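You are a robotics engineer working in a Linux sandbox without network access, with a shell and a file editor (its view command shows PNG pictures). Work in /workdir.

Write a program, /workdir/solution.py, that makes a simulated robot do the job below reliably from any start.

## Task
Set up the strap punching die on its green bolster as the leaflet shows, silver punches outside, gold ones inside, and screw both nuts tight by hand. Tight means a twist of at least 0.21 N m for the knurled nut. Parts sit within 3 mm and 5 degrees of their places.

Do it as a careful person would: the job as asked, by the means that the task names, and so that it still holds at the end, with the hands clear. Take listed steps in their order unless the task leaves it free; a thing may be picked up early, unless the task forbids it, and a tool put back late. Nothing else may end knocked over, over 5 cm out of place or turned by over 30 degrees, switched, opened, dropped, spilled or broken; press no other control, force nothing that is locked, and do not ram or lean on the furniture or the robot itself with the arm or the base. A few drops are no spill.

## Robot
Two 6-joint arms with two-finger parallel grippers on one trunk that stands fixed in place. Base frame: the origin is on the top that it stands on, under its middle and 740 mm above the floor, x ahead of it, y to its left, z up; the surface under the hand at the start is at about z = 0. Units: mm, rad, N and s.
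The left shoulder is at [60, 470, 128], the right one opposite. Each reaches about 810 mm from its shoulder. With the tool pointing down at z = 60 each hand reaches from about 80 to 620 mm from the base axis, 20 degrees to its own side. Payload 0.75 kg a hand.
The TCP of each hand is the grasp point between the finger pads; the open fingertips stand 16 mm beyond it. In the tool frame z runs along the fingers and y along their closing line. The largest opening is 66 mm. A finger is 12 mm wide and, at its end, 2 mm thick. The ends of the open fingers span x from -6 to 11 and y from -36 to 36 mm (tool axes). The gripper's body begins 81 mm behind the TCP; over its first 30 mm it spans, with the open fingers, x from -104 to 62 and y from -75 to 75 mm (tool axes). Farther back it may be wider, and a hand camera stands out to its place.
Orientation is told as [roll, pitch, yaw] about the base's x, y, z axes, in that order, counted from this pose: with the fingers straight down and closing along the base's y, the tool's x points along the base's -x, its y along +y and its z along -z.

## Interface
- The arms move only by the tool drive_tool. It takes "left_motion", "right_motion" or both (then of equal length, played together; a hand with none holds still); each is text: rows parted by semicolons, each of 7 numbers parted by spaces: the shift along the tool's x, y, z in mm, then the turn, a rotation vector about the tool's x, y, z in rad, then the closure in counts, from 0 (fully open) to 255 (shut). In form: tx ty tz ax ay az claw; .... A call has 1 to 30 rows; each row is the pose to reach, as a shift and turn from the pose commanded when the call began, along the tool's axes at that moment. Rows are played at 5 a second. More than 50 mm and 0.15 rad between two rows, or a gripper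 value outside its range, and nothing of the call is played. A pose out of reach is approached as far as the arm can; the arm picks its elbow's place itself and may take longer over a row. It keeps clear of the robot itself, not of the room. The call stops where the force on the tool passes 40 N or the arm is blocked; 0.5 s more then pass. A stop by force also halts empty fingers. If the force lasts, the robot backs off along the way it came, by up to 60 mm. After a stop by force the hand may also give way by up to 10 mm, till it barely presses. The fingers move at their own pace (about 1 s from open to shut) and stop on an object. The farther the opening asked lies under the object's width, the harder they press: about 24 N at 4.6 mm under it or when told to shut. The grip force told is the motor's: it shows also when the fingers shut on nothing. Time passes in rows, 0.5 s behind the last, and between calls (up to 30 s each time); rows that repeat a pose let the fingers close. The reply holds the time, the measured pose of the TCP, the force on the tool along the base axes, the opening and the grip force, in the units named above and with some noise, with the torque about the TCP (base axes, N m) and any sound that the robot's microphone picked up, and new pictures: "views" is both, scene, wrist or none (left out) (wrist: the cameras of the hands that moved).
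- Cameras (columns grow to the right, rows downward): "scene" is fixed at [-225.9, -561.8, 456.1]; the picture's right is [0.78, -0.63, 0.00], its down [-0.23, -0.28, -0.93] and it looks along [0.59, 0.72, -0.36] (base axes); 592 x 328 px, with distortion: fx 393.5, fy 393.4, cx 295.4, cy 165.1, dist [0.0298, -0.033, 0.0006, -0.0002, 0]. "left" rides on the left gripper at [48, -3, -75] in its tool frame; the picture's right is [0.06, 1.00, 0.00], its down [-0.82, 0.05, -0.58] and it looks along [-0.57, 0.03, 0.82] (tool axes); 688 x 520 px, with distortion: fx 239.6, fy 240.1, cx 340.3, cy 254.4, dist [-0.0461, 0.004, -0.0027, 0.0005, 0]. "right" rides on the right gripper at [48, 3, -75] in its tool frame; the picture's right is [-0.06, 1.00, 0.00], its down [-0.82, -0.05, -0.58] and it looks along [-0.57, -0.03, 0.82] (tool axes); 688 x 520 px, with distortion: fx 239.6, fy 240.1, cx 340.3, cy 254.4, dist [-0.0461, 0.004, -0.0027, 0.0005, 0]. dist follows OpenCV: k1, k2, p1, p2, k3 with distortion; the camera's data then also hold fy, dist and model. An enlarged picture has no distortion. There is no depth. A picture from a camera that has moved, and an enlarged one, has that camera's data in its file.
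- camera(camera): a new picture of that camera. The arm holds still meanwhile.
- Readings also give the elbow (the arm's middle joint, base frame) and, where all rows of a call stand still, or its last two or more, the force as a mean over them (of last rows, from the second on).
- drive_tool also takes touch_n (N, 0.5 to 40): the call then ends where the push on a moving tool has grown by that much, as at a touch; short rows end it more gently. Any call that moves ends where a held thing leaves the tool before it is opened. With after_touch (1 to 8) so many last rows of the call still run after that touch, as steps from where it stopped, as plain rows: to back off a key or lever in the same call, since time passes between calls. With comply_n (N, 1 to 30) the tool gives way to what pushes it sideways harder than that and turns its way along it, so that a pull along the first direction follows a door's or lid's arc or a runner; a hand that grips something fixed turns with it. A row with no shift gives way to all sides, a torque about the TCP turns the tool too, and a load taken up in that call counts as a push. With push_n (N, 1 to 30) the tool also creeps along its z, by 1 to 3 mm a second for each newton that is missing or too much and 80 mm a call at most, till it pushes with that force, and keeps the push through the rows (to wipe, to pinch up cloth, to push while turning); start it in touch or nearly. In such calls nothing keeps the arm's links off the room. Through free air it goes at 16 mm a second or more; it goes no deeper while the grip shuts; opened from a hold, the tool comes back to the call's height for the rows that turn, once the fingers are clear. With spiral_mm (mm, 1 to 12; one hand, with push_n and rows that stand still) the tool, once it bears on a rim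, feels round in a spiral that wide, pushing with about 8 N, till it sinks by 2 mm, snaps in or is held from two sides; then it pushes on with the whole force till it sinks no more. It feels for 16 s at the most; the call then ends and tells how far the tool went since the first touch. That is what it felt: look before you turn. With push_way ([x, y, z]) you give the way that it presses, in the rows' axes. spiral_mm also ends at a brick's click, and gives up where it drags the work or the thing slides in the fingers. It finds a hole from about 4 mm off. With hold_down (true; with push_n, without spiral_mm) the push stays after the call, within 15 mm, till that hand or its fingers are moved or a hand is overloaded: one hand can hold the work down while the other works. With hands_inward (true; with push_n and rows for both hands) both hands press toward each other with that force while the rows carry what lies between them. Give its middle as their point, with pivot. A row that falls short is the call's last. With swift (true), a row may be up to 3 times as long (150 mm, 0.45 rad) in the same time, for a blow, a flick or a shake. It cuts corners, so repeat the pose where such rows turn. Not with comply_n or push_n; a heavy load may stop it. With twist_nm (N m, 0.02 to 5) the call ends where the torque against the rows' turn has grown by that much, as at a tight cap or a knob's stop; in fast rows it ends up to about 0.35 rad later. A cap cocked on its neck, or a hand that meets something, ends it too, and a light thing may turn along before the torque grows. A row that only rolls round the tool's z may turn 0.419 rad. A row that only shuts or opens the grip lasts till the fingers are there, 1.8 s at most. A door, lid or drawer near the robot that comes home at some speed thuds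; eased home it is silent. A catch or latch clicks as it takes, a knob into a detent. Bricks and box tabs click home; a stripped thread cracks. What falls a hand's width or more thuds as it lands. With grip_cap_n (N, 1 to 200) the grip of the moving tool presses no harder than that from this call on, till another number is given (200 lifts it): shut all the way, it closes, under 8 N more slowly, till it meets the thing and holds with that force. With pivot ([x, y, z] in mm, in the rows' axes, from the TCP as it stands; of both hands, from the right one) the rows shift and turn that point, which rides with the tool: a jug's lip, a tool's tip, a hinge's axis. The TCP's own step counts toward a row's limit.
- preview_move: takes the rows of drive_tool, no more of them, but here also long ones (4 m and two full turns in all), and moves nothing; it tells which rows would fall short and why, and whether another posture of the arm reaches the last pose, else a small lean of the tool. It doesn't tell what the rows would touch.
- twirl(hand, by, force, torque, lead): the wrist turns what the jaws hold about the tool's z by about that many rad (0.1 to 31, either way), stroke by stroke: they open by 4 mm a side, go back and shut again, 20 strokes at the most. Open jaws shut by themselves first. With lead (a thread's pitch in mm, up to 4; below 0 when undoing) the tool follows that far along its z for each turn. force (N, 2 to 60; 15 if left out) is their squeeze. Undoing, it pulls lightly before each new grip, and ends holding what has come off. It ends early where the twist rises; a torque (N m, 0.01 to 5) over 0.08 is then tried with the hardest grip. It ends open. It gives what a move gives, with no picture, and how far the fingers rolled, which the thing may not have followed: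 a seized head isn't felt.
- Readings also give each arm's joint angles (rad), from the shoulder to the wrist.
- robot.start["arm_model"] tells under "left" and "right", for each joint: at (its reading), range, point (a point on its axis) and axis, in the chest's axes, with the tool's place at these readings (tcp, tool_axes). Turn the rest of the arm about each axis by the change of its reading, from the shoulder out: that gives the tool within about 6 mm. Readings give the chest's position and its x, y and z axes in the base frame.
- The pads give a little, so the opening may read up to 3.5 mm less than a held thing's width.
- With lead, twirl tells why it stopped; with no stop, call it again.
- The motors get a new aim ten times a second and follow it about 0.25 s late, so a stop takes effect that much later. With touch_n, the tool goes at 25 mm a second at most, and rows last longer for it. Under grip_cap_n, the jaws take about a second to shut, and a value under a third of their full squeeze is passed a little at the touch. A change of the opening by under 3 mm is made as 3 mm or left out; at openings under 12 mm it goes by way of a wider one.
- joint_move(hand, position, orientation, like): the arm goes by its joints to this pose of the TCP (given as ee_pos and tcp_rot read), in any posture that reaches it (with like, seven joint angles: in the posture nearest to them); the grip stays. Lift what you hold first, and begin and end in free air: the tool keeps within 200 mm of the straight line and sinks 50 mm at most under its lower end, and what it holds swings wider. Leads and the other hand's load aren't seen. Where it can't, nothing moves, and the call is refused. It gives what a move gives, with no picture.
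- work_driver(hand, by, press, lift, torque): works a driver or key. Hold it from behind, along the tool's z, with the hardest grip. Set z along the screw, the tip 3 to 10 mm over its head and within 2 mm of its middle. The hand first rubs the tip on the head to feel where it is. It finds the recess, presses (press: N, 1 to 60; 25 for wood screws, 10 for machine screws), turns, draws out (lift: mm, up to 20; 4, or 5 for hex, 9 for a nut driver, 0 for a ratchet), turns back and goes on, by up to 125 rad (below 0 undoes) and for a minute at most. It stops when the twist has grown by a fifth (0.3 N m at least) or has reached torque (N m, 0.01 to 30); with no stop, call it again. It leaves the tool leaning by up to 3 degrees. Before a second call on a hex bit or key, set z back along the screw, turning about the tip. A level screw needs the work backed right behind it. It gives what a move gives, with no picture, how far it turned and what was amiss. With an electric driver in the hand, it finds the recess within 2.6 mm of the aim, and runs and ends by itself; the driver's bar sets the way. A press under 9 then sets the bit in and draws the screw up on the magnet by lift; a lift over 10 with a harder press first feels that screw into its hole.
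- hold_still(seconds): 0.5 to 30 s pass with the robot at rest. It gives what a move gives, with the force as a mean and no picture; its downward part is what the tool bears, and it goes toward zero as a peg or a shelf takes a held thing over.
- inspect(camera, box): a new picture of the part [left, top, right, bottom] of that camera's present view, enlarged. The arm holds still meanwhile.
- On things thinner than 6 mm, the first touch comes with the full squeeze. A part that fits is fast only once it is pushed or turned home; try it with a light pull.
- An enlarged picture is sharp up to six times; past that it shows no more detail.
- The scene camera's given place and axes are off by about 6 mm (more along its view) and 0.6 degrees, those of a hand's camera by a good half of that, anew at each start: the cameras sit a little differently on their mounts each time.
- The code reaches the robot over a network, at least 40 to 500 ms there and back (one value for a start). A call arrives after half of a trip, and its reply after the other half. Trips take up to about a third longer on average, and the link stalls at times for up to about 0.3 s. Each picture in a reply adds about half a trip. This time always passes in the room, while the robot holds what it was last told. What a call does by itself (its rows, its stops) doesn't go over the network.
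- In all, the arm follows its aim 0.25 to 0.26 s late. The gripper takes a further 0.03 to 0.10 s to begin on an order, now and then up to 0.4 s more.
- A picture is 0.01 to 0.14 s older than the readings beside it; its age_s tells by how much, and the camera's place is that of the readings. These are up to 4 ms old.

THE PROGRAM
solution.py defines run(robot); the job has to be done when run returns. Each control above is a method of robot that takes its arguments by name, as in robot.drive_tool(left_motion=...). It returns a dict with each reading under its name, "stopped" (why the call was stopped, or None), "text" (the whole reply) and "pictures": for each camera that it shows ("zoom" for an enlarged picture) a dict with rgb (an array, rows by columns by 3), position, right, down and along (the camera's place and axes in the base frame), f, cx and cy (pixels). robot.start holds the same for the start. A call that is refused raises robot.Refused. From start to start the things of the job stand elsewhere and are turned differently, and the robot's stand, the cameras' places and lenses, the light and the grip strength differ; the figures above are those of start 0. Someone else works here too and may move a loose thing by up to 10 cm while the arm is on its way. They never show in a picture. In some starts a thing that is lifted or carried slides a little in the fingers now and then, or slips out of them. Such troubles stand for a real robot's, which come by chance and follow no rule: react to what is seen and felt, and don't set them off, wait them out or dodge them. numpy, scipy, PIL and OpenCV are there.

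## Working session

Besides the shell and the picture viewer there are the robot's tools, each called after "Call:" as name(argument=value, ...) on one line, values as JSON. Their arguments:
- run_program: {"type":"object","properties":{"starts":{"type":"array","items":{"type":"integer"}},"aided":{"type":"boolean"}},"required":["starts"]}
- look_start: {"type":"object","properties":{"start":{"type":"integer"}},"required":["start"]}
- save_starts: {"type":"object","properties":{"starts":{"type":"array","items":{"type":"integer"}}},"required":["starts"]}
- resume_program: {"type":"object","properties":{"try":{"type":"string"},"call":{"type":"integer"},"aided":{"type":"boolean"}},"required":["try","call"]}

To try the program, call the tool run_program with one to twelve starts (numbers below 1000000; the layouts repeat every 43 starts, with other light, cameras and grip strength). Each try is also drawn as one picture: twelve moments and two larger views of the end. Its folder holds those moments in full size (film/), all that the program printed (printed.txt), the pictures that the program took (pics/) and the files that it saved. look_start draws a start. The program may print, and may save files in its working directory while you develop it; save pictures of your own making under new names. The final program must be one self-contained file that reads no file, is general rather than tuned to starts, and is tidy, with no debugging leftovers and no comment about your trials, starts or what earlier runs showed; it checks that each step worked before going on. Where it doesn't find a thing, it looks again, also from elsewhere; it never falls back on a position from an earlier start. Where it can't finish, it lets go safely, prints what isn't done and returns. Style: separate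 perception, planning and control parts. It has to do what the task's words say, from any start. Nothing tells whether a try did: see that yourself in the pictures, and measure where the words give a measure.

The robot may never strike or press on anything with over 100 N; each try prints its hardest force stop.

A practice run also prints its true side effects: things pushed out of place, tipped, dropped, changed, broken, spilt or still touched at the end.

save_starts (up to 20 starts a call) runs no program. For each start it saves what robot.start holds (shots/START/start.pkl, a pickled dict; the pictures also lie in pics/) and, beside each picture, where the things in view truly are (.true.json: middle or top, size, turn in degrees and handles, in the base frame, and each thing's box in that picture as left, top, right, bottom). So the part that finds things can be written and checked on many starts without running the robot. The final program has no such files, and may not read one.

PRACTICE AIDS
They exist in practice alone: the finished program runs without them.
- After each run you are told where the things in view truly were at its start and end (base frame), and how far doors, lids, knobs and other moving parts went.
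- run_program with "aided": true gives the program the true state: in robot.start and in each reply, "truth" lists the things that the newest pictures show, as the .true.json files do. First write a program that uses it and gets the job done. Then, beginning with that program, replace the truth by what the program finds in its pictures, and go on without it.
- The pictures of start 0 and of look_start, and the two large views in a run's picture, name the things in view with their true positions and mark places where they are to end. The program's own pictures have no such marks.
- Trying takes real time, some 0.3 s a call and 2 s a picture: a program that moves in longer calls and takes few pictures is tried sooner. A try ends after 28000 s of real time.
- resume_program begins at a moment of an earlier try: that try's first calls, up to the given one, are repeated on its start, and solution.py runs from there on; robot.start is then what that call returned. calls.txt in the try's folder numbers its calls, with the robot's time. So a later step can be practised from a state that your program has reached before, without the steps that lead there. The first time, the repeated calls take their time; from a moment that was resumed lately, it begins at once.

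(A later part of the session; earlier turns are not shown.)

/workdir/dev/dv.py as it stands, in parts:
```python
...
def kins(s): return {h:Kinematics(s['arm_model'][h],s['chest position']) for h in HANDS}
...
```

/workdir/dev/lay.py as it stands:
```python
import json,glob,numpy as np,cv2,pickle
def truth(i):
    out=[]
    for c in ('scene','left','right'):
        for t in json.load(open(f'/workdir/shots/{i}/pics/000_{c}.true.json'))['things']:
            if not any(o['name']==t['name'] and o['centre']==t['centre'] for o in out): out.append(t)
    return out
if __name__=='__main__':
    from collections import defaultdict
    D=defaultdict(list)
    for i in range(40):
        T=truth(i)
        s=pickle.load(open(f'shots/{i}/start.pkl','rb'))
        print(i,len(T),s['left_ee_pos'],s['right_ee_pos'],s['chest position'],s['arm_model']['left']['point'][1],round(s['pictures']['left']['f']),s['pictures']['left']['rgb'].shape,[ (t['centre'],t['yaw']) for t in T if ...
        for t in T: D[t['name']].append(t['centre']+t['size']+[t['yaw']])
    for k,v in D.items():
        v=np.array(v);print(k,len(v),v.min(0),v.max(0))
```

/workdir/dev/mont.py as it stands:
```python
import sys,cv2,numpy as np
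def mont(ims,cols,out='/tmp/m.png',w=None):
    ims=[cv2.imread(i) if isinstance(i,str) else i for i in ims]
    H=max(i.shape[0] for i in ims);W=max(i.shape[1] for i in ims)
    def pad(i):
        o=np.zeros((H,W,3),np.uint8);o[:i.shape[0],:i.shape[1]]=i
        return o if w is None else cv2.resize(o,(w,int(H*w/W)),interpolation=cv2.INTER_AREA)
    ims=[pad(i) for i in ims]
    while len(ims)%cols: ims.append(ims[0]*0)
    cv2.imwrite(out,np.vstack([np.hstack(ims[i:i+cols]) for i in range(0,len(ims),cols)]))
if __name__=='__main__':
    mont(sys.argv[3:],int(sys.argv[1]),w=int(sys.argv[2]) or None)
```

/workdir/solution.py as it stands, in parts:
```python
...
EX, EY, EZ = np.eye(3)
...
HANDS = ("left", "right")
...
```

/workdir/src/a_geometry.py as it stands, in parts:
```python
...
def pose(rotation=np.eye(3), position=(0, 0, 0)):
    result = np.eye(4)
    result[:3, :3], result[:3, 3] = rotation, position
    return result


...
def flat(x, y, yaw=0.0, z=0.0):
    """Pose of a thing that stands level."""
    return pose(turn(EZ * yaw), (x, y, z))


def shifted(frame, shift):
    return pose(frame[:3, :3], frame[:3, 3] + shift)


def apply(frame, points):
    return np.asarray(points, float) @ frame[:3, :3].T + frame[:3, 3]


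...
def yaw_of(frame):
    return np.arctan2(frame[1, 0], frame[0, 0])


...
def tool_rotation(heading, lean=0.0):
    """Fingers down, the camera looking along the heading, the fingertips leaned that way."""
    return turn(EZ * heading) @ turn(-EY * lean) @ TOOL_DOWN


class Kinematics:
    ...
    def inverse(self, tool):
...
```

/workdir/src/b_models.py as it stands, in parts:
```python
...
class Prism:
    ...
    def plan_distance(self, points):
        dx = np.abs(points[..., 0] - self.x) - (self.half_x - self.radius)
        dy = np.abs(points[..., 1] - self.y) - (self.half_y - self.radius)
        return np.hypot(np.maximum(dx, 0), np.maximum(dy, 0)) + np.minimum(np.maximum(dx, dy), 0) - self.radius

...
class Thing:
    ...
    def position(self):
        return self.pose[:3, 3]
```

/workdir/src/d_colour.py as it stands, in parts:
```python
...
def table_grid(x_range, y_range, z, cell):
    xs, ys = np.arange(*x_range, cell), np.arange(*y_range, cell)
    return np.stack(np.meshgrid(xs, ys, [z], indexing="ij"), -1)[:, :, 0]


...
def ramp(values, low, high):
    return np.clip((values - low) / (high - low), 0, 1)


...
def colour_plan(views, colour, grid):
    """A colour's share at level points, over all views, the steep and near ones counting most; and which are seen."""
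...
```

View /tmp/m.png

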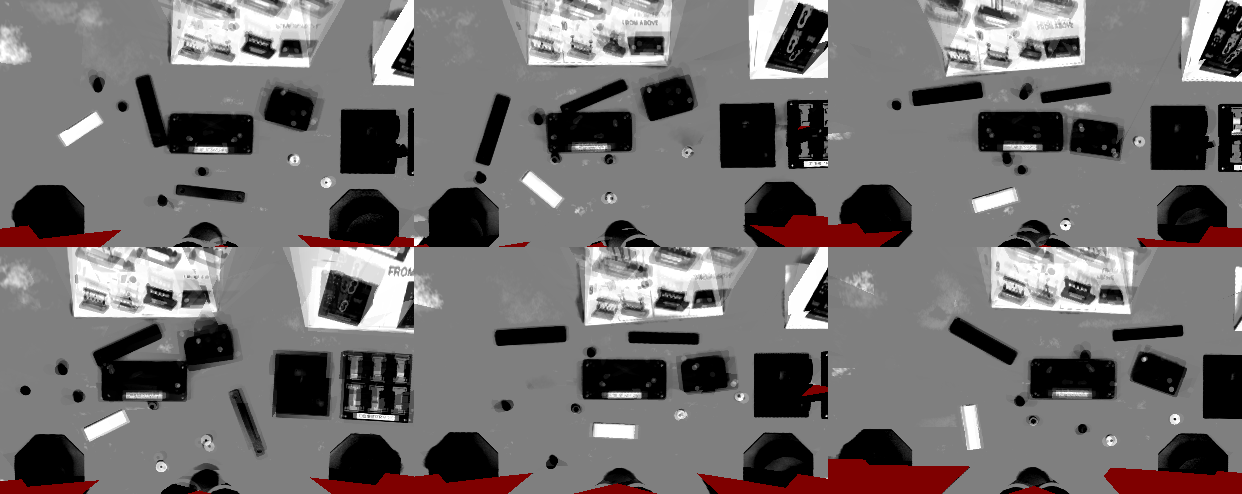

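```bash
cd /workdir; cat > src/f_planning.py <<'E'
# ======================================================================================
# Planning
# ======================================================================================

MAX_REACH = 598.0
FULL_OPENING = 66.0
LEANS = np.radians([0, 12, -12, 24, -24, 36, -36, 46, -46])
HEADINGS = np.radians(np.arange(-180, 180, 15))


def face_points(x_range, y_range, z, spacing):
    xs, ys = (np.linspace(*span, int(abs(span[1] - span[0]) / spacing) + 2) for span in (x_range, y_range))
    return np.stack(np.meshgrid(xs, ys, [z]), -1).reshape(-1, 3)


@functools.lru_cache(maxsize=None)
def surface_points(prism, spacing):
    """Points on a prism's two ends and its flank."""
    plan = face_points((prism.x - prism.half_x, prism.x + prism.half_x),
                       (prism.y - prism.half_y, prism.y + prism.half_y), 0, spacing)
    distance = prism.plan_distance(plan)
    ends, rim = plan[distance < 0.3], plan[(distance < 0.3) & (distance > -spacing)]
    heights = np.linspace(prism.bottom, prism.top, int((prism.top - prism.bottom) / spacing) + 2)
    return np.vstack([ends + EZ * prism.bottom, ends + EZ * prism.top, *(rim + EZ * z for z in heights)])


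def thing_points(thing, spacing):
    return apply(thing.pose, np.vstack([surface_points(solid, spacing) for solid in thing.kind.solids]))


@functools.lru_cache(maxsize=None)
def gripper_points(opening):
    """Points on the gripper's hull in the tool's frame."""
    levels, back, front, thickness = (-70, -44, -20, 4, 16), (-29, -29, -17, -6, -1.5), (29, 29, 17, 12, 9), (30, 30, 19, 8, 2)
    points = []
    for z in (16, 12, 8, 4, -1, -7, -13, -20, -28, -36, -44, -56):
        x_range = np.interp(z, levels, back), np.interp(z, levels, front)
        for side in SIDES:
            y_range = side * opening / 2, side * (opening / 2 + np.interp(z, levels, thickness))
            points.append(face_points(x_range, y_range, z, 5 if z > -20 else 8))
    for x_range, y_range, z in (((-32, 24), (-75, 75), -70), ((38, 64), (-14, 14), -70), ((20, 64), (-25, 25), -88),
                                ((-115, -30), (-26, 26), -96), ((-45, 45), (-45, 45), -130),
                                ((-45, 45), (-45, 45), -200)):
        points.append(face_points(x_range, y_range, z, 8))
    return np.vstack(points)


class HeightMap:
    """How high things stand over the table, also widened by several margins."""

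    CELL, ORIGIN, SHAPE = 2.0, np.array([-160.0, -700.0]), (470, 700)
    MARGINS = (0, 2, 5, 10, 18)

    def __init__(self, background, things):
        self.heights = background.copy()
        for thing in things:
            points = thing_points(thing, 1.4)
            np.maximum.at(self.heights, self.cells(points), points[:, 2])
        self.widened = [self.widen(self.heights, margin) for margin in self.MARGINS]

    @classmethod
    def widen(cls, values, margin):
        size = 2 * int(np.ceil(margin / cls.CELL)) + 1
        return cv2.dilate(values, cv2.getStructuringElement(cv2.MORPH_ELLIPSE, (size, size)))

    @classmethod
    def grid(cls):
        end = cls.ORIGIN + cls.CELL * np.array(cls.SHAPE)
        return table_grid((cls.ORIGIN[0], end[0]), (cls.ORIGIN[1], end[1]), 0, cls.CELL)

    @classmethod
    def cells(cls, points):
        index = np.rint((points[..., :2] - cls.ORIGIN) / cls.CELL).astype(int)
        return np.clip(index[..., 0], 0, cls.SHAPE[0] - 1), np.clip(index[..., 1], 0, cls.SHAPE[1] - 1)

    def clearance(self, points):
        """The widest margin that the points keep, or -1 where they touch something."""
        cells, kept = self.cells(points), -1
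        for margin, heights in zip(self.MARGINS, self.widened):
            if np.any(points[:, 2] < heights[cells]):
                break
            kept = margin
        return kept

    def gripper_clearance(self, tool, opening):
        hull = gripper_points(round(opening))
        points = apply(tool, hull)
        points[:, 2] -= np.interp(hull[:, 2], (-60, 0), (6, 0))
        return self.clearance(points)


def background_heights(views, things, shoulders):
    """Heights of whatever else is on the table: low clutter, the standing leaflets and the robot itself."""
    grid = HeightMap.grid()
    table, seen = colour_plan(views, "table", grid)
    white = colour_plan(views, "white", grid)[0]
    taken = (table < 0.45) | (seen == 0)
    for thing in things:
        body = thing.kind.body
        taken &= body.plan_distance(apply(inv(thing.pose), grid)) > 9 + 0.45 * body.top
    taken = cv2.morphologyEx(taken.astype(np.uint8), cv2.MORPH_OPEN, np.ones((7, 7)))
    heights = 40.0 * taken
    paper = cv2.morphologyEx(((white > 0.5) & (taken > 0)).astype(np.uint8), cv2.MORPH_CLOSE, np.ones((9, 9)))
    count, labels, stats, _ = cv2.connectedComponentsWithStats(paper)
    for label in range(1, count):
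        if stats[label, cv2.CC_STAT_AREA] * HeightMap.CELL ** 2 > 12000:
            behind_edge = np.cumsum(np.cumsum(labels == label, 0) > 0, 0) * HeightMap.CELL
            heights = np.maximum(heights, np.where(behind_edge > 0, np.minimum(15 + 2.2 * behind_edge, 280), 0))
    for centre, radius, height in (((0, 0), 48, 600), *((shoulder[:2], 75, 200) for shoulder in shoulders)):
        heights[norm(grid[..., :2] - centre, axis=-1) < radius] = height
    return heights.astype(np.float32)


@dataclass
class Station:
    """A pose of a thing where a hand takes or leaves it, and how far straight up from there it has to come."""
    pose: np.ndarray
    rise: float
    drop: float = 0.0


@dataclass
class Stance:
    """How a hand stands to a thing at a station."""
    hand: str
    tool: np.ndarray
    heading: float
    lean: float
    opening: float
    cost: float


def grip_width(kind):
    return 2 * kind.body.half_x


def tool_on(kind, frame, heading, lean):
    """The tool's pose that has the pads on an upright thing, the fingertips just above its body's lower end."""
    rotation = tool_rotation(heading, lean)
    pad = np.array([0.0 if kind is NUT else 3.0, 0, 9])
    lowest = min((rotation @ (corner - pad))[2] for corner in (FINGER_NEAR, FINGER_FAR))
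    tips = kind.body.bottom + {PAD: 4.5, SPRING: 20.0, BAR: 2.5}.get(kind, 3.0)
    return pose(rotation, frame[:3, 3] + EZ * (tips - lowest) - rotation @ pad)


class Planner:
    """Chooses hands, grasps and paths."""

    CLEARANCE_COST = {18: 0.0, 10: 0.4, 5: 1.5, 2: 5.0, 0: 14.0}
    RELAY_COST = 4.0

    def __init__(self, kinematics):
        self.kinematics = kinematics

    def strain(self, hand, tool):
        """0 for an easy pose, more toward the arm's limits, infinite beyond them."""
        arm = self.kinematics[hand]
        wrist = arm.wrist(tool)
        if not 190 < norm(wrist) < MAX_REACH or norm(wrist[:2]) < 110:
            return np.inf
        waist, rise, _, forearm, pitch, roll = arm.inverse(tool)
        if (abs(waist) > 2.4 or rise < 0.22 or abs(forearm) > 1.5 or not 0.4 < pitch < arm.pitch_limit - 0.1
                or abs(roll) > arm.roll_limit - 0.2):
            return np.inf
        return 1.5 * ramp(norm(wrist), 565, MAX_REACH) + 0.15 * abs(roll) + 2 * ramp(abs(roll), 2.4, 3.0)

    def stance(self, hand, kind, station, lean, heights, taking):
        """The best heading and opening for a hand with a given lean at a station, or None."""
        best = None
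        for heading in HEADINGS if kind.is_round else yaw_of(station.pose) + np.array([0.5, -0.5]) * np.pi:
            tool = tool_on(kind, station.pose, heading, lean)
            low = shifted(tool, EZ * station.drop)
            cost = max(self.strain(hand, low), self.strain(hand, shifted(tool, EZ * station.rise)))
            for slack, penalty in ((20, 0.0), (13, 0.6), (8, 2.5)) if taking else ((11, 0.0), (7, 1.5)):
                if cost + penalty >= (best.cost if best else np.inf):
                    break
                opening = min(grip_width(kind) + slack, FULL_OPENING)
                clearance = heights.gripper_clearance(low, opening)
                if clearance >= 0:
                    total = cost + penalty + self.CLEARANCE_COST[clearance]
                    if best is None or total < best.cost:
                        best = Stance(hand, tool, heading, lean, opening, total)
        return best

    def transfer(self, kind, source, target, heights, hands=HANDS, leans=LEANS):
        """The cheapest way for one hand to bring a thing from one station to another: cost and both stances."""
        best = (np.inf, None, None)
        for lean, hand in itertools.product(leans, hands):
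            cost = 7 * lean ** 2 + 2 * abs(lean) + 0.5 * (lean < 0)
            if cost < best[0]:
                leave = self.stance(hand, kind, target, lean, heights, False)
                take = leave and cost + leave.cost < best[0] and self.stance(hand, kind, source, lean, heights, True)
                if take and cost + take.cost + leave.cost < best[0]:
                    best = (cost + take.cost + leave.cost, take, leave)
        return best

    def free_spots(self, kind, heights, count=5):
        """Roomy places on the table between the arms."""
        room = cv2.distanceTransform((heights.heights < 1).astype(np.uint8), cv2.DIST_L2, 5) * HeightMap.CELL
        plan = surface_points(kind.body, 10.0)
        spots = []
        for x, y, yaw in itertools.product(range(110, 480, 15), range(-135, 136, 15),
                                           [0] if kind.is_round else np.radians([0, 45, 90, 135])):
            frame = flat(x, y, yaw)
            space = room[HeightMap.cells(apply(frame, plan))].min()
            farthest = max(norm(arm.shoulder[:2] - (x, y)) for arm in self.kinematics.values())
            if space > 8:
                spots.append((min(space, 45) - 0.6 * max(farthest - 520, 0) - 0.3 * max(170 - x, 0), frame))
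        chosen = []
        for _, frame in sorted(spots, key=lambda spot: -spot[0]):
            if len(chosen) < count and all(norm(frame[:3, 3] - other[:3, 3]) > 35 for other in chosen):
                chosen.append(frame)
        return [Station(frame, 35) for frame in chosen]

    def route(self, kind, source, target, heights, stops=None):
        """The next leg toward a target, straight there or by way of a stop: cost, both stances and where it ends."""
        leans = LEANS[:1] if kind is NUT else LEANS
        best = (*self.transfer(kind, source, target, heights, leans=leans), target)
        if best[0] > self.RELAY_COST + 2:
            for stop in self.free_spots(kind, heights) if stops is None else stops:
                onward = self.RELAY_COST + self.transfer(kind, stop, target, heights, leans=leans)[0]
                if onward < best[0]:
                    cost, take, leave = self.transfer(kind, source, stop, heights)
                    if cost + onward < best[0]:
                        best = (cost + onward, take, leave, stop)
        return best
E
cat > dev/t5.py <<'E'
from dv import *
from lay import truth
BB=pickle.load(open('dev/bolsters.pkl','rb'))
KN={'cutting pad':PAD,'guide plate':PLATE,'striker bar':BAR,'wide hole punch':SILVER_PUNCH,'fine hole punch':GOLD_PUNCH,'gauge peg':PEG,'spacer bush':BUSH,'die spring':SPRING,'knurled nut':NUT,'punch stand':STAND}
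STEPS=[(PAD,[(0,0,18)],22,0),(PEG,[(42,40,8),(42,-40,8)],22,0),(BUSH,[(0,88,22),(0,-88,22)],114.5,12),(PLATE,[(0,0,38)],114.5,0),(GOLD_PUNCH,[(0,16,30),(0,-16,30)],50,0),(SILVER_PUNCH,[(0,48,30),(0,-48,30)],50,0),(SPRING,[(0,88,50),(0,-88,50)],114.5,0),(BAR,[(0,0,90)],114.5,0),(NUT,[(0,88,100),(0,-88,100)],114.5,0)]
for i in map(int,sys.argv[1:]):
    t0=time.time();s=pickle.load(open(f'shots/{i}/start.pkl','rb'));K=kins(s);P=Planner(K);T=truth(i);B=flat(*BB[i][:2],0) if i!=37 else flat(315,189)
    things=[Thing(KN[t['name']],flat(*t['centre'][:2],np.radians(t['yaw']-90),t['foot_top_z'][0])) for t in T if t['name'] in KN]+[Thing(BOLSTER,B)]
    g=HeightMap.grid();bg=np.zeros(g.shape[:2],np.float32)
    for t in T:
        if t['name']=='leaflet': bg=np.maximum(bg,np.where((abs(g[...,1]-t['centre'][1])<210)&(g[...,0]>t['centre'][0]-100),np.minimum(15+2.2*(g[...,0]-t['centre'][0]+100),280),0)).astype(np.float32)
    bg[norm(g[...,:2],axis=-1)<48]=600
    o=[]
    for kind,seats,entry,drop in STEPS:
        loose=[t for t in things if t.kind is kind]
        loose.sort(key=lambda t:-t.position[1])
        for t,se in zip(loose,seats):
            tg=Station(B@flat(se[0],se[1],0,se[2]),entry+10-se[2],drop);w=''
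            H=HeightMap(bg,[x for x in things if x is not t])
            for leg in range(3):
                src=Station(t.pose,44+8-t.position[2] if kind.has_shank else 35)
                c,a,b,e=P.route(kind,src,tg,H,[] if kind.has_shank else None)
                if a is None: w+='NONE';break
                w+=a.hand[0].upper()+('%d'%round(np.degrees(a.lean)) if a.lean else '')+('(%.0f/%.0f)'%(a.cost,b.cost) if max(a.cost,b.cost)>4 else '');t.pose=e.pose
                if e is tg: break
            t.pose=tg.pose;o.append(kind.name.split()[-1][:3]+':'+w)
    print(i,int(B[1,3]),*o,'%.0fs'%(time.time()-t0),flush=True)
E
(python3 dev/t5.py $(seq 0 19) > /tmp/p1.txt 2>&1 &  python3 dev/t5.py $(seq 20 39) > /tmp/p2.txt 2>&1; wait; cat /tmp/p1.txt /tmp/p2.txt)
```

```text
0 81 pad:L peg:R-36 peg:R12 bus:L-12 bus:L12 pla:L pun:R24 pun:R12 pun:R24 pun:R12 spr:L spr:L12 bar:L nut:RL nut:R 1s
1 6 pad:L24R peg:R12 peg:R bus:L bus:L24 pla:NONE pun:R12 pun:R pun:R12 pun:R spr:L spr:L24 bar:L nut:RL nut:R12R 1s
2 49 pad:L peg:L36 peg:R bus:L bus:R pla:L pun:R12 pun:R12 pun:R24 pun:R spr:L spr:L12 bar:R12 nut:R-12L nut:R 1s
3 -60 pad:L36(8/0)R peg:R peg:R bus:L bus:R36 pla:L-12(7/2) pun:R pun:R pun:R pun:R spr:L spr:R bar:R nut:RL nut:R 1s
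4 40 pad:L peg:R-36 peg:R bus:L bus:L12 pla:L pun:R12 pun:R12 pun:R24 pun:R spr:L spr:L12 bar:R12 nut:L nut:R 1s
5 -14 pad:L peg:R12 peg:R bus:L12(14/0) bus:R pla:R(4/1) pun:R pun:R pun:R12 pun:R spr:L spr:L24 bar:R nut:L nut:R 1s
6 -116 pad:LR peg:R peg:R bus:R bus:R12 pla:R pun:R pun:R pun:R pun:R spr:L12 spr:R bar:R nut:R nut:R 1s
7 -10 pad:R peg:R peg:R bus:L bus:L24 pla:L pun:R pun:R pun:R12 pun:R spr:L spr:L24 bar:R nut:RL nut:R 1s
8 -97 pad:LR peg:R peg:R12 bus:R bus:R pla:LR pun:R pun:R pun:R pun:R spr:L12 spr:R12(6/0) bar:R nut:R nut:R12R 2s
9 -111 pad:R peg:R peg:R bus:L12 bus:R12 pla:LR pun:R pun:R pun:R pun:R spr:L12 spr:LR bar:R-24(8/0) 1s
10 15 pad:L peg:R12(0/4) peg:R bus:L24(5/0) bus:R pla:L pun:R12 pun:R pun:R12 pun:R spr:L spr:R bar:R12 nut:R12L nut:R 2s
11 -13 pad:L peg:R peg:R bus:L bus:R12 pla:L pun:R pun:R pun:R12 pun:R spr:L spr:L24 bar:R nut:L nut:R 1s
12 92 pad:L peg:L36 peg:R12 bus:L bus:L pla:L pun:L24 pun:R24 pun:L24 pun:R12 spr:L12 spr:L12 bar:R24 nut:L nut:R 1s
13 37 pad:L peg:R24 peg:R bus:L bus:L12 pla:L pun:R12 pun:R12 pun:R24 pun:R spr:L spr:R bar:R12 nut:L nut:R 1s
14 -5 pad:L peg:R12 peg:R bus:L bus:R pla:L pun:R pun:R pun:R12 pun:R spr:L spr:R12 nut:RL nut:R12R 1s
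15 82 pad:L peg:R36 peg:R12 bus:L12 bus:L12 pla:L pun:R24 pun:R12 pun:R24 pun:R12 spr:L12 spr:L12 bar:L nut:L nut:R 1s
16 -110 pad:R peg:R peg:R bus:L12 bus:R12 pla:R-12 pun:R pun:R pun:R pun:R spr:L12 spr:R36 bar:R nut:R nut:R-12R 1s
17 -6 pad:L peg:R12 peg:R bus:L bus:R pla:L pun:R12 pun:R pun:R12 pun:R spr:L spr:R bar:R nut:RL nut:R 1s
18 5 pad:L peg:R-36 peg:R bus:L bus:R12 pla:L pun:R12 pun:R pun:R12 pun:R spr:L spr:L24 bar:NONE nut:RL nut:R 1s
19 -44 pad:L peg:R peg:R bus:L bus:R12 pla:R-12(7/0) pun:R pun:R pun:R pun:R spr:L-24 spr:R bar:R nut:RL nut:R 1s
20 -10 pad:L peg:R peg:R bus:L bus:R12 pla:L pun:R pun:R pun:R12 pun:R spr:L spr:R bar:R nut:RL nut:R 1s
21 4 pad:L peg:R12 peg:R bus:L bus:R pla:L pun:R12 pun:R pun:R12 pun:R spr:L spr:R bar:R nut:RL nut:R 1s
22 -20 pad:L peg:R peg:R bus:L bus:L24 pla:L pun:R pun:R pun:R12 pun:R spr:L spr:R12 bar:R nut:RL nut:R 1s
23 83 pad:L peg:L36 peg:R12 bus:L bus:L12 pla:L pun:R24 pun:R12 pun:R36 pun:R12 spr:L spr:L12 bar:L nut:L nut:R 1s
24 -5 pad:L peg:R12 peg:R bus:R24 bus:R12 pla:L pun:R12 pun:R pun:R12 pun:R spr:L spr:R24 bar:R12 nut:RL nut:R 1s
25 -1 pad:L peg:R12 peg:R bus:L pla:L pun:R12 pun:R pun:R12 pun:R spr:L spr:L24 bar:R 0s
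26 89 pad:L peg:L24 peg:R12 bus:L bus:L pla:L pun:L24 pun:R12 pun:L24 pun:R12 spr:L spr:L bar:R24 nut:L nut:L 1s
27 83 pad:L peg:L36 peg:R12 bus:L bus:L12 pla:L pun:R24 pun:R12 pun:R36 pun:R12 spr:L spr:L12 bar:R24 nut:L nut:R 1s
28 0 pad:L peg:R peg:R bus:L bus:R pla:L pun:R pun:R pun:R12 pun:R spr:L12 spr:R bar:R nut:RL nut:R 1s
29 -6 pad:L peg:R12 peg:R bus:L bus:L24 pla:L pun:R pun:R pun:R12 pun:R spr:L spr:L24 bar:R nut:RL nut:R 1s
30 29 pad:L peg:R12(0/4) peg:R bus:L bus:L12 pla:L pun:R12 pun:R pun:R12 pun:R spr:L spr:R12 bar:L nut:RL nut:R 1s
31 -14 pad:L peg:R peg:R bus:L bus:L24 pla:R12 pun:R pun:R pun:R12 pun:R spr:L spr:R bar:R nut:R-24L nut:R 1s
32 -20 pad:L peg:R peg:R bus:L bus:R pla:L pun:R pun:R pun:R12 pun:R spr:L spr:R bar:R nut:L nut:R 1s
33 -8 pad:L peg:R peg:R bus:L bus:R pla:L pun:R pun:R pun:R12 pun:R spr:L spr:R bar:L24(4/0) nut:R-24L nut:R 1s
34 -7 pad:R peg:R peg:R bus:L12 pla:L pun:R pun:R pun:R12 pun:R spr:L spr:L24 bar:R nut:RL nut:R 1s
35 -3 pad:L peg:R12 peg:R bus:L bus:R pla:L pun:R pun:R pun:R12 pun:R spr:L spr:L24 bar:R nut:L nut:R 1s
36 -18 pad:L peg:R peg:R bus:L pla:L pun:R pun:R pun:R12 pun:R spr:L spr:R24(5/0) bar:R nut:RL 2s
37 189 pad:L peg:L12 peg:L24 bus:L bus:L12(5/0) pla:L pun:L pun:L12 pun:L pun:L24 spr:L spr:L bar:RL nut:L 1s
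38 37 pad:L peg:R-36 peg:R bus:L bus:L12 pla:L pun:R12 pun:R12 pun:R24 pun:R spr:L spr:L12 bar:R12 nut:L nut:R 1s
39 -18 pad:L peg:R peg:R bus:L bus:L24 pla:L pun:R pun:R pun:R12 pun:R spr:L spr:R bar:R nut:RL nut:R 1s
```

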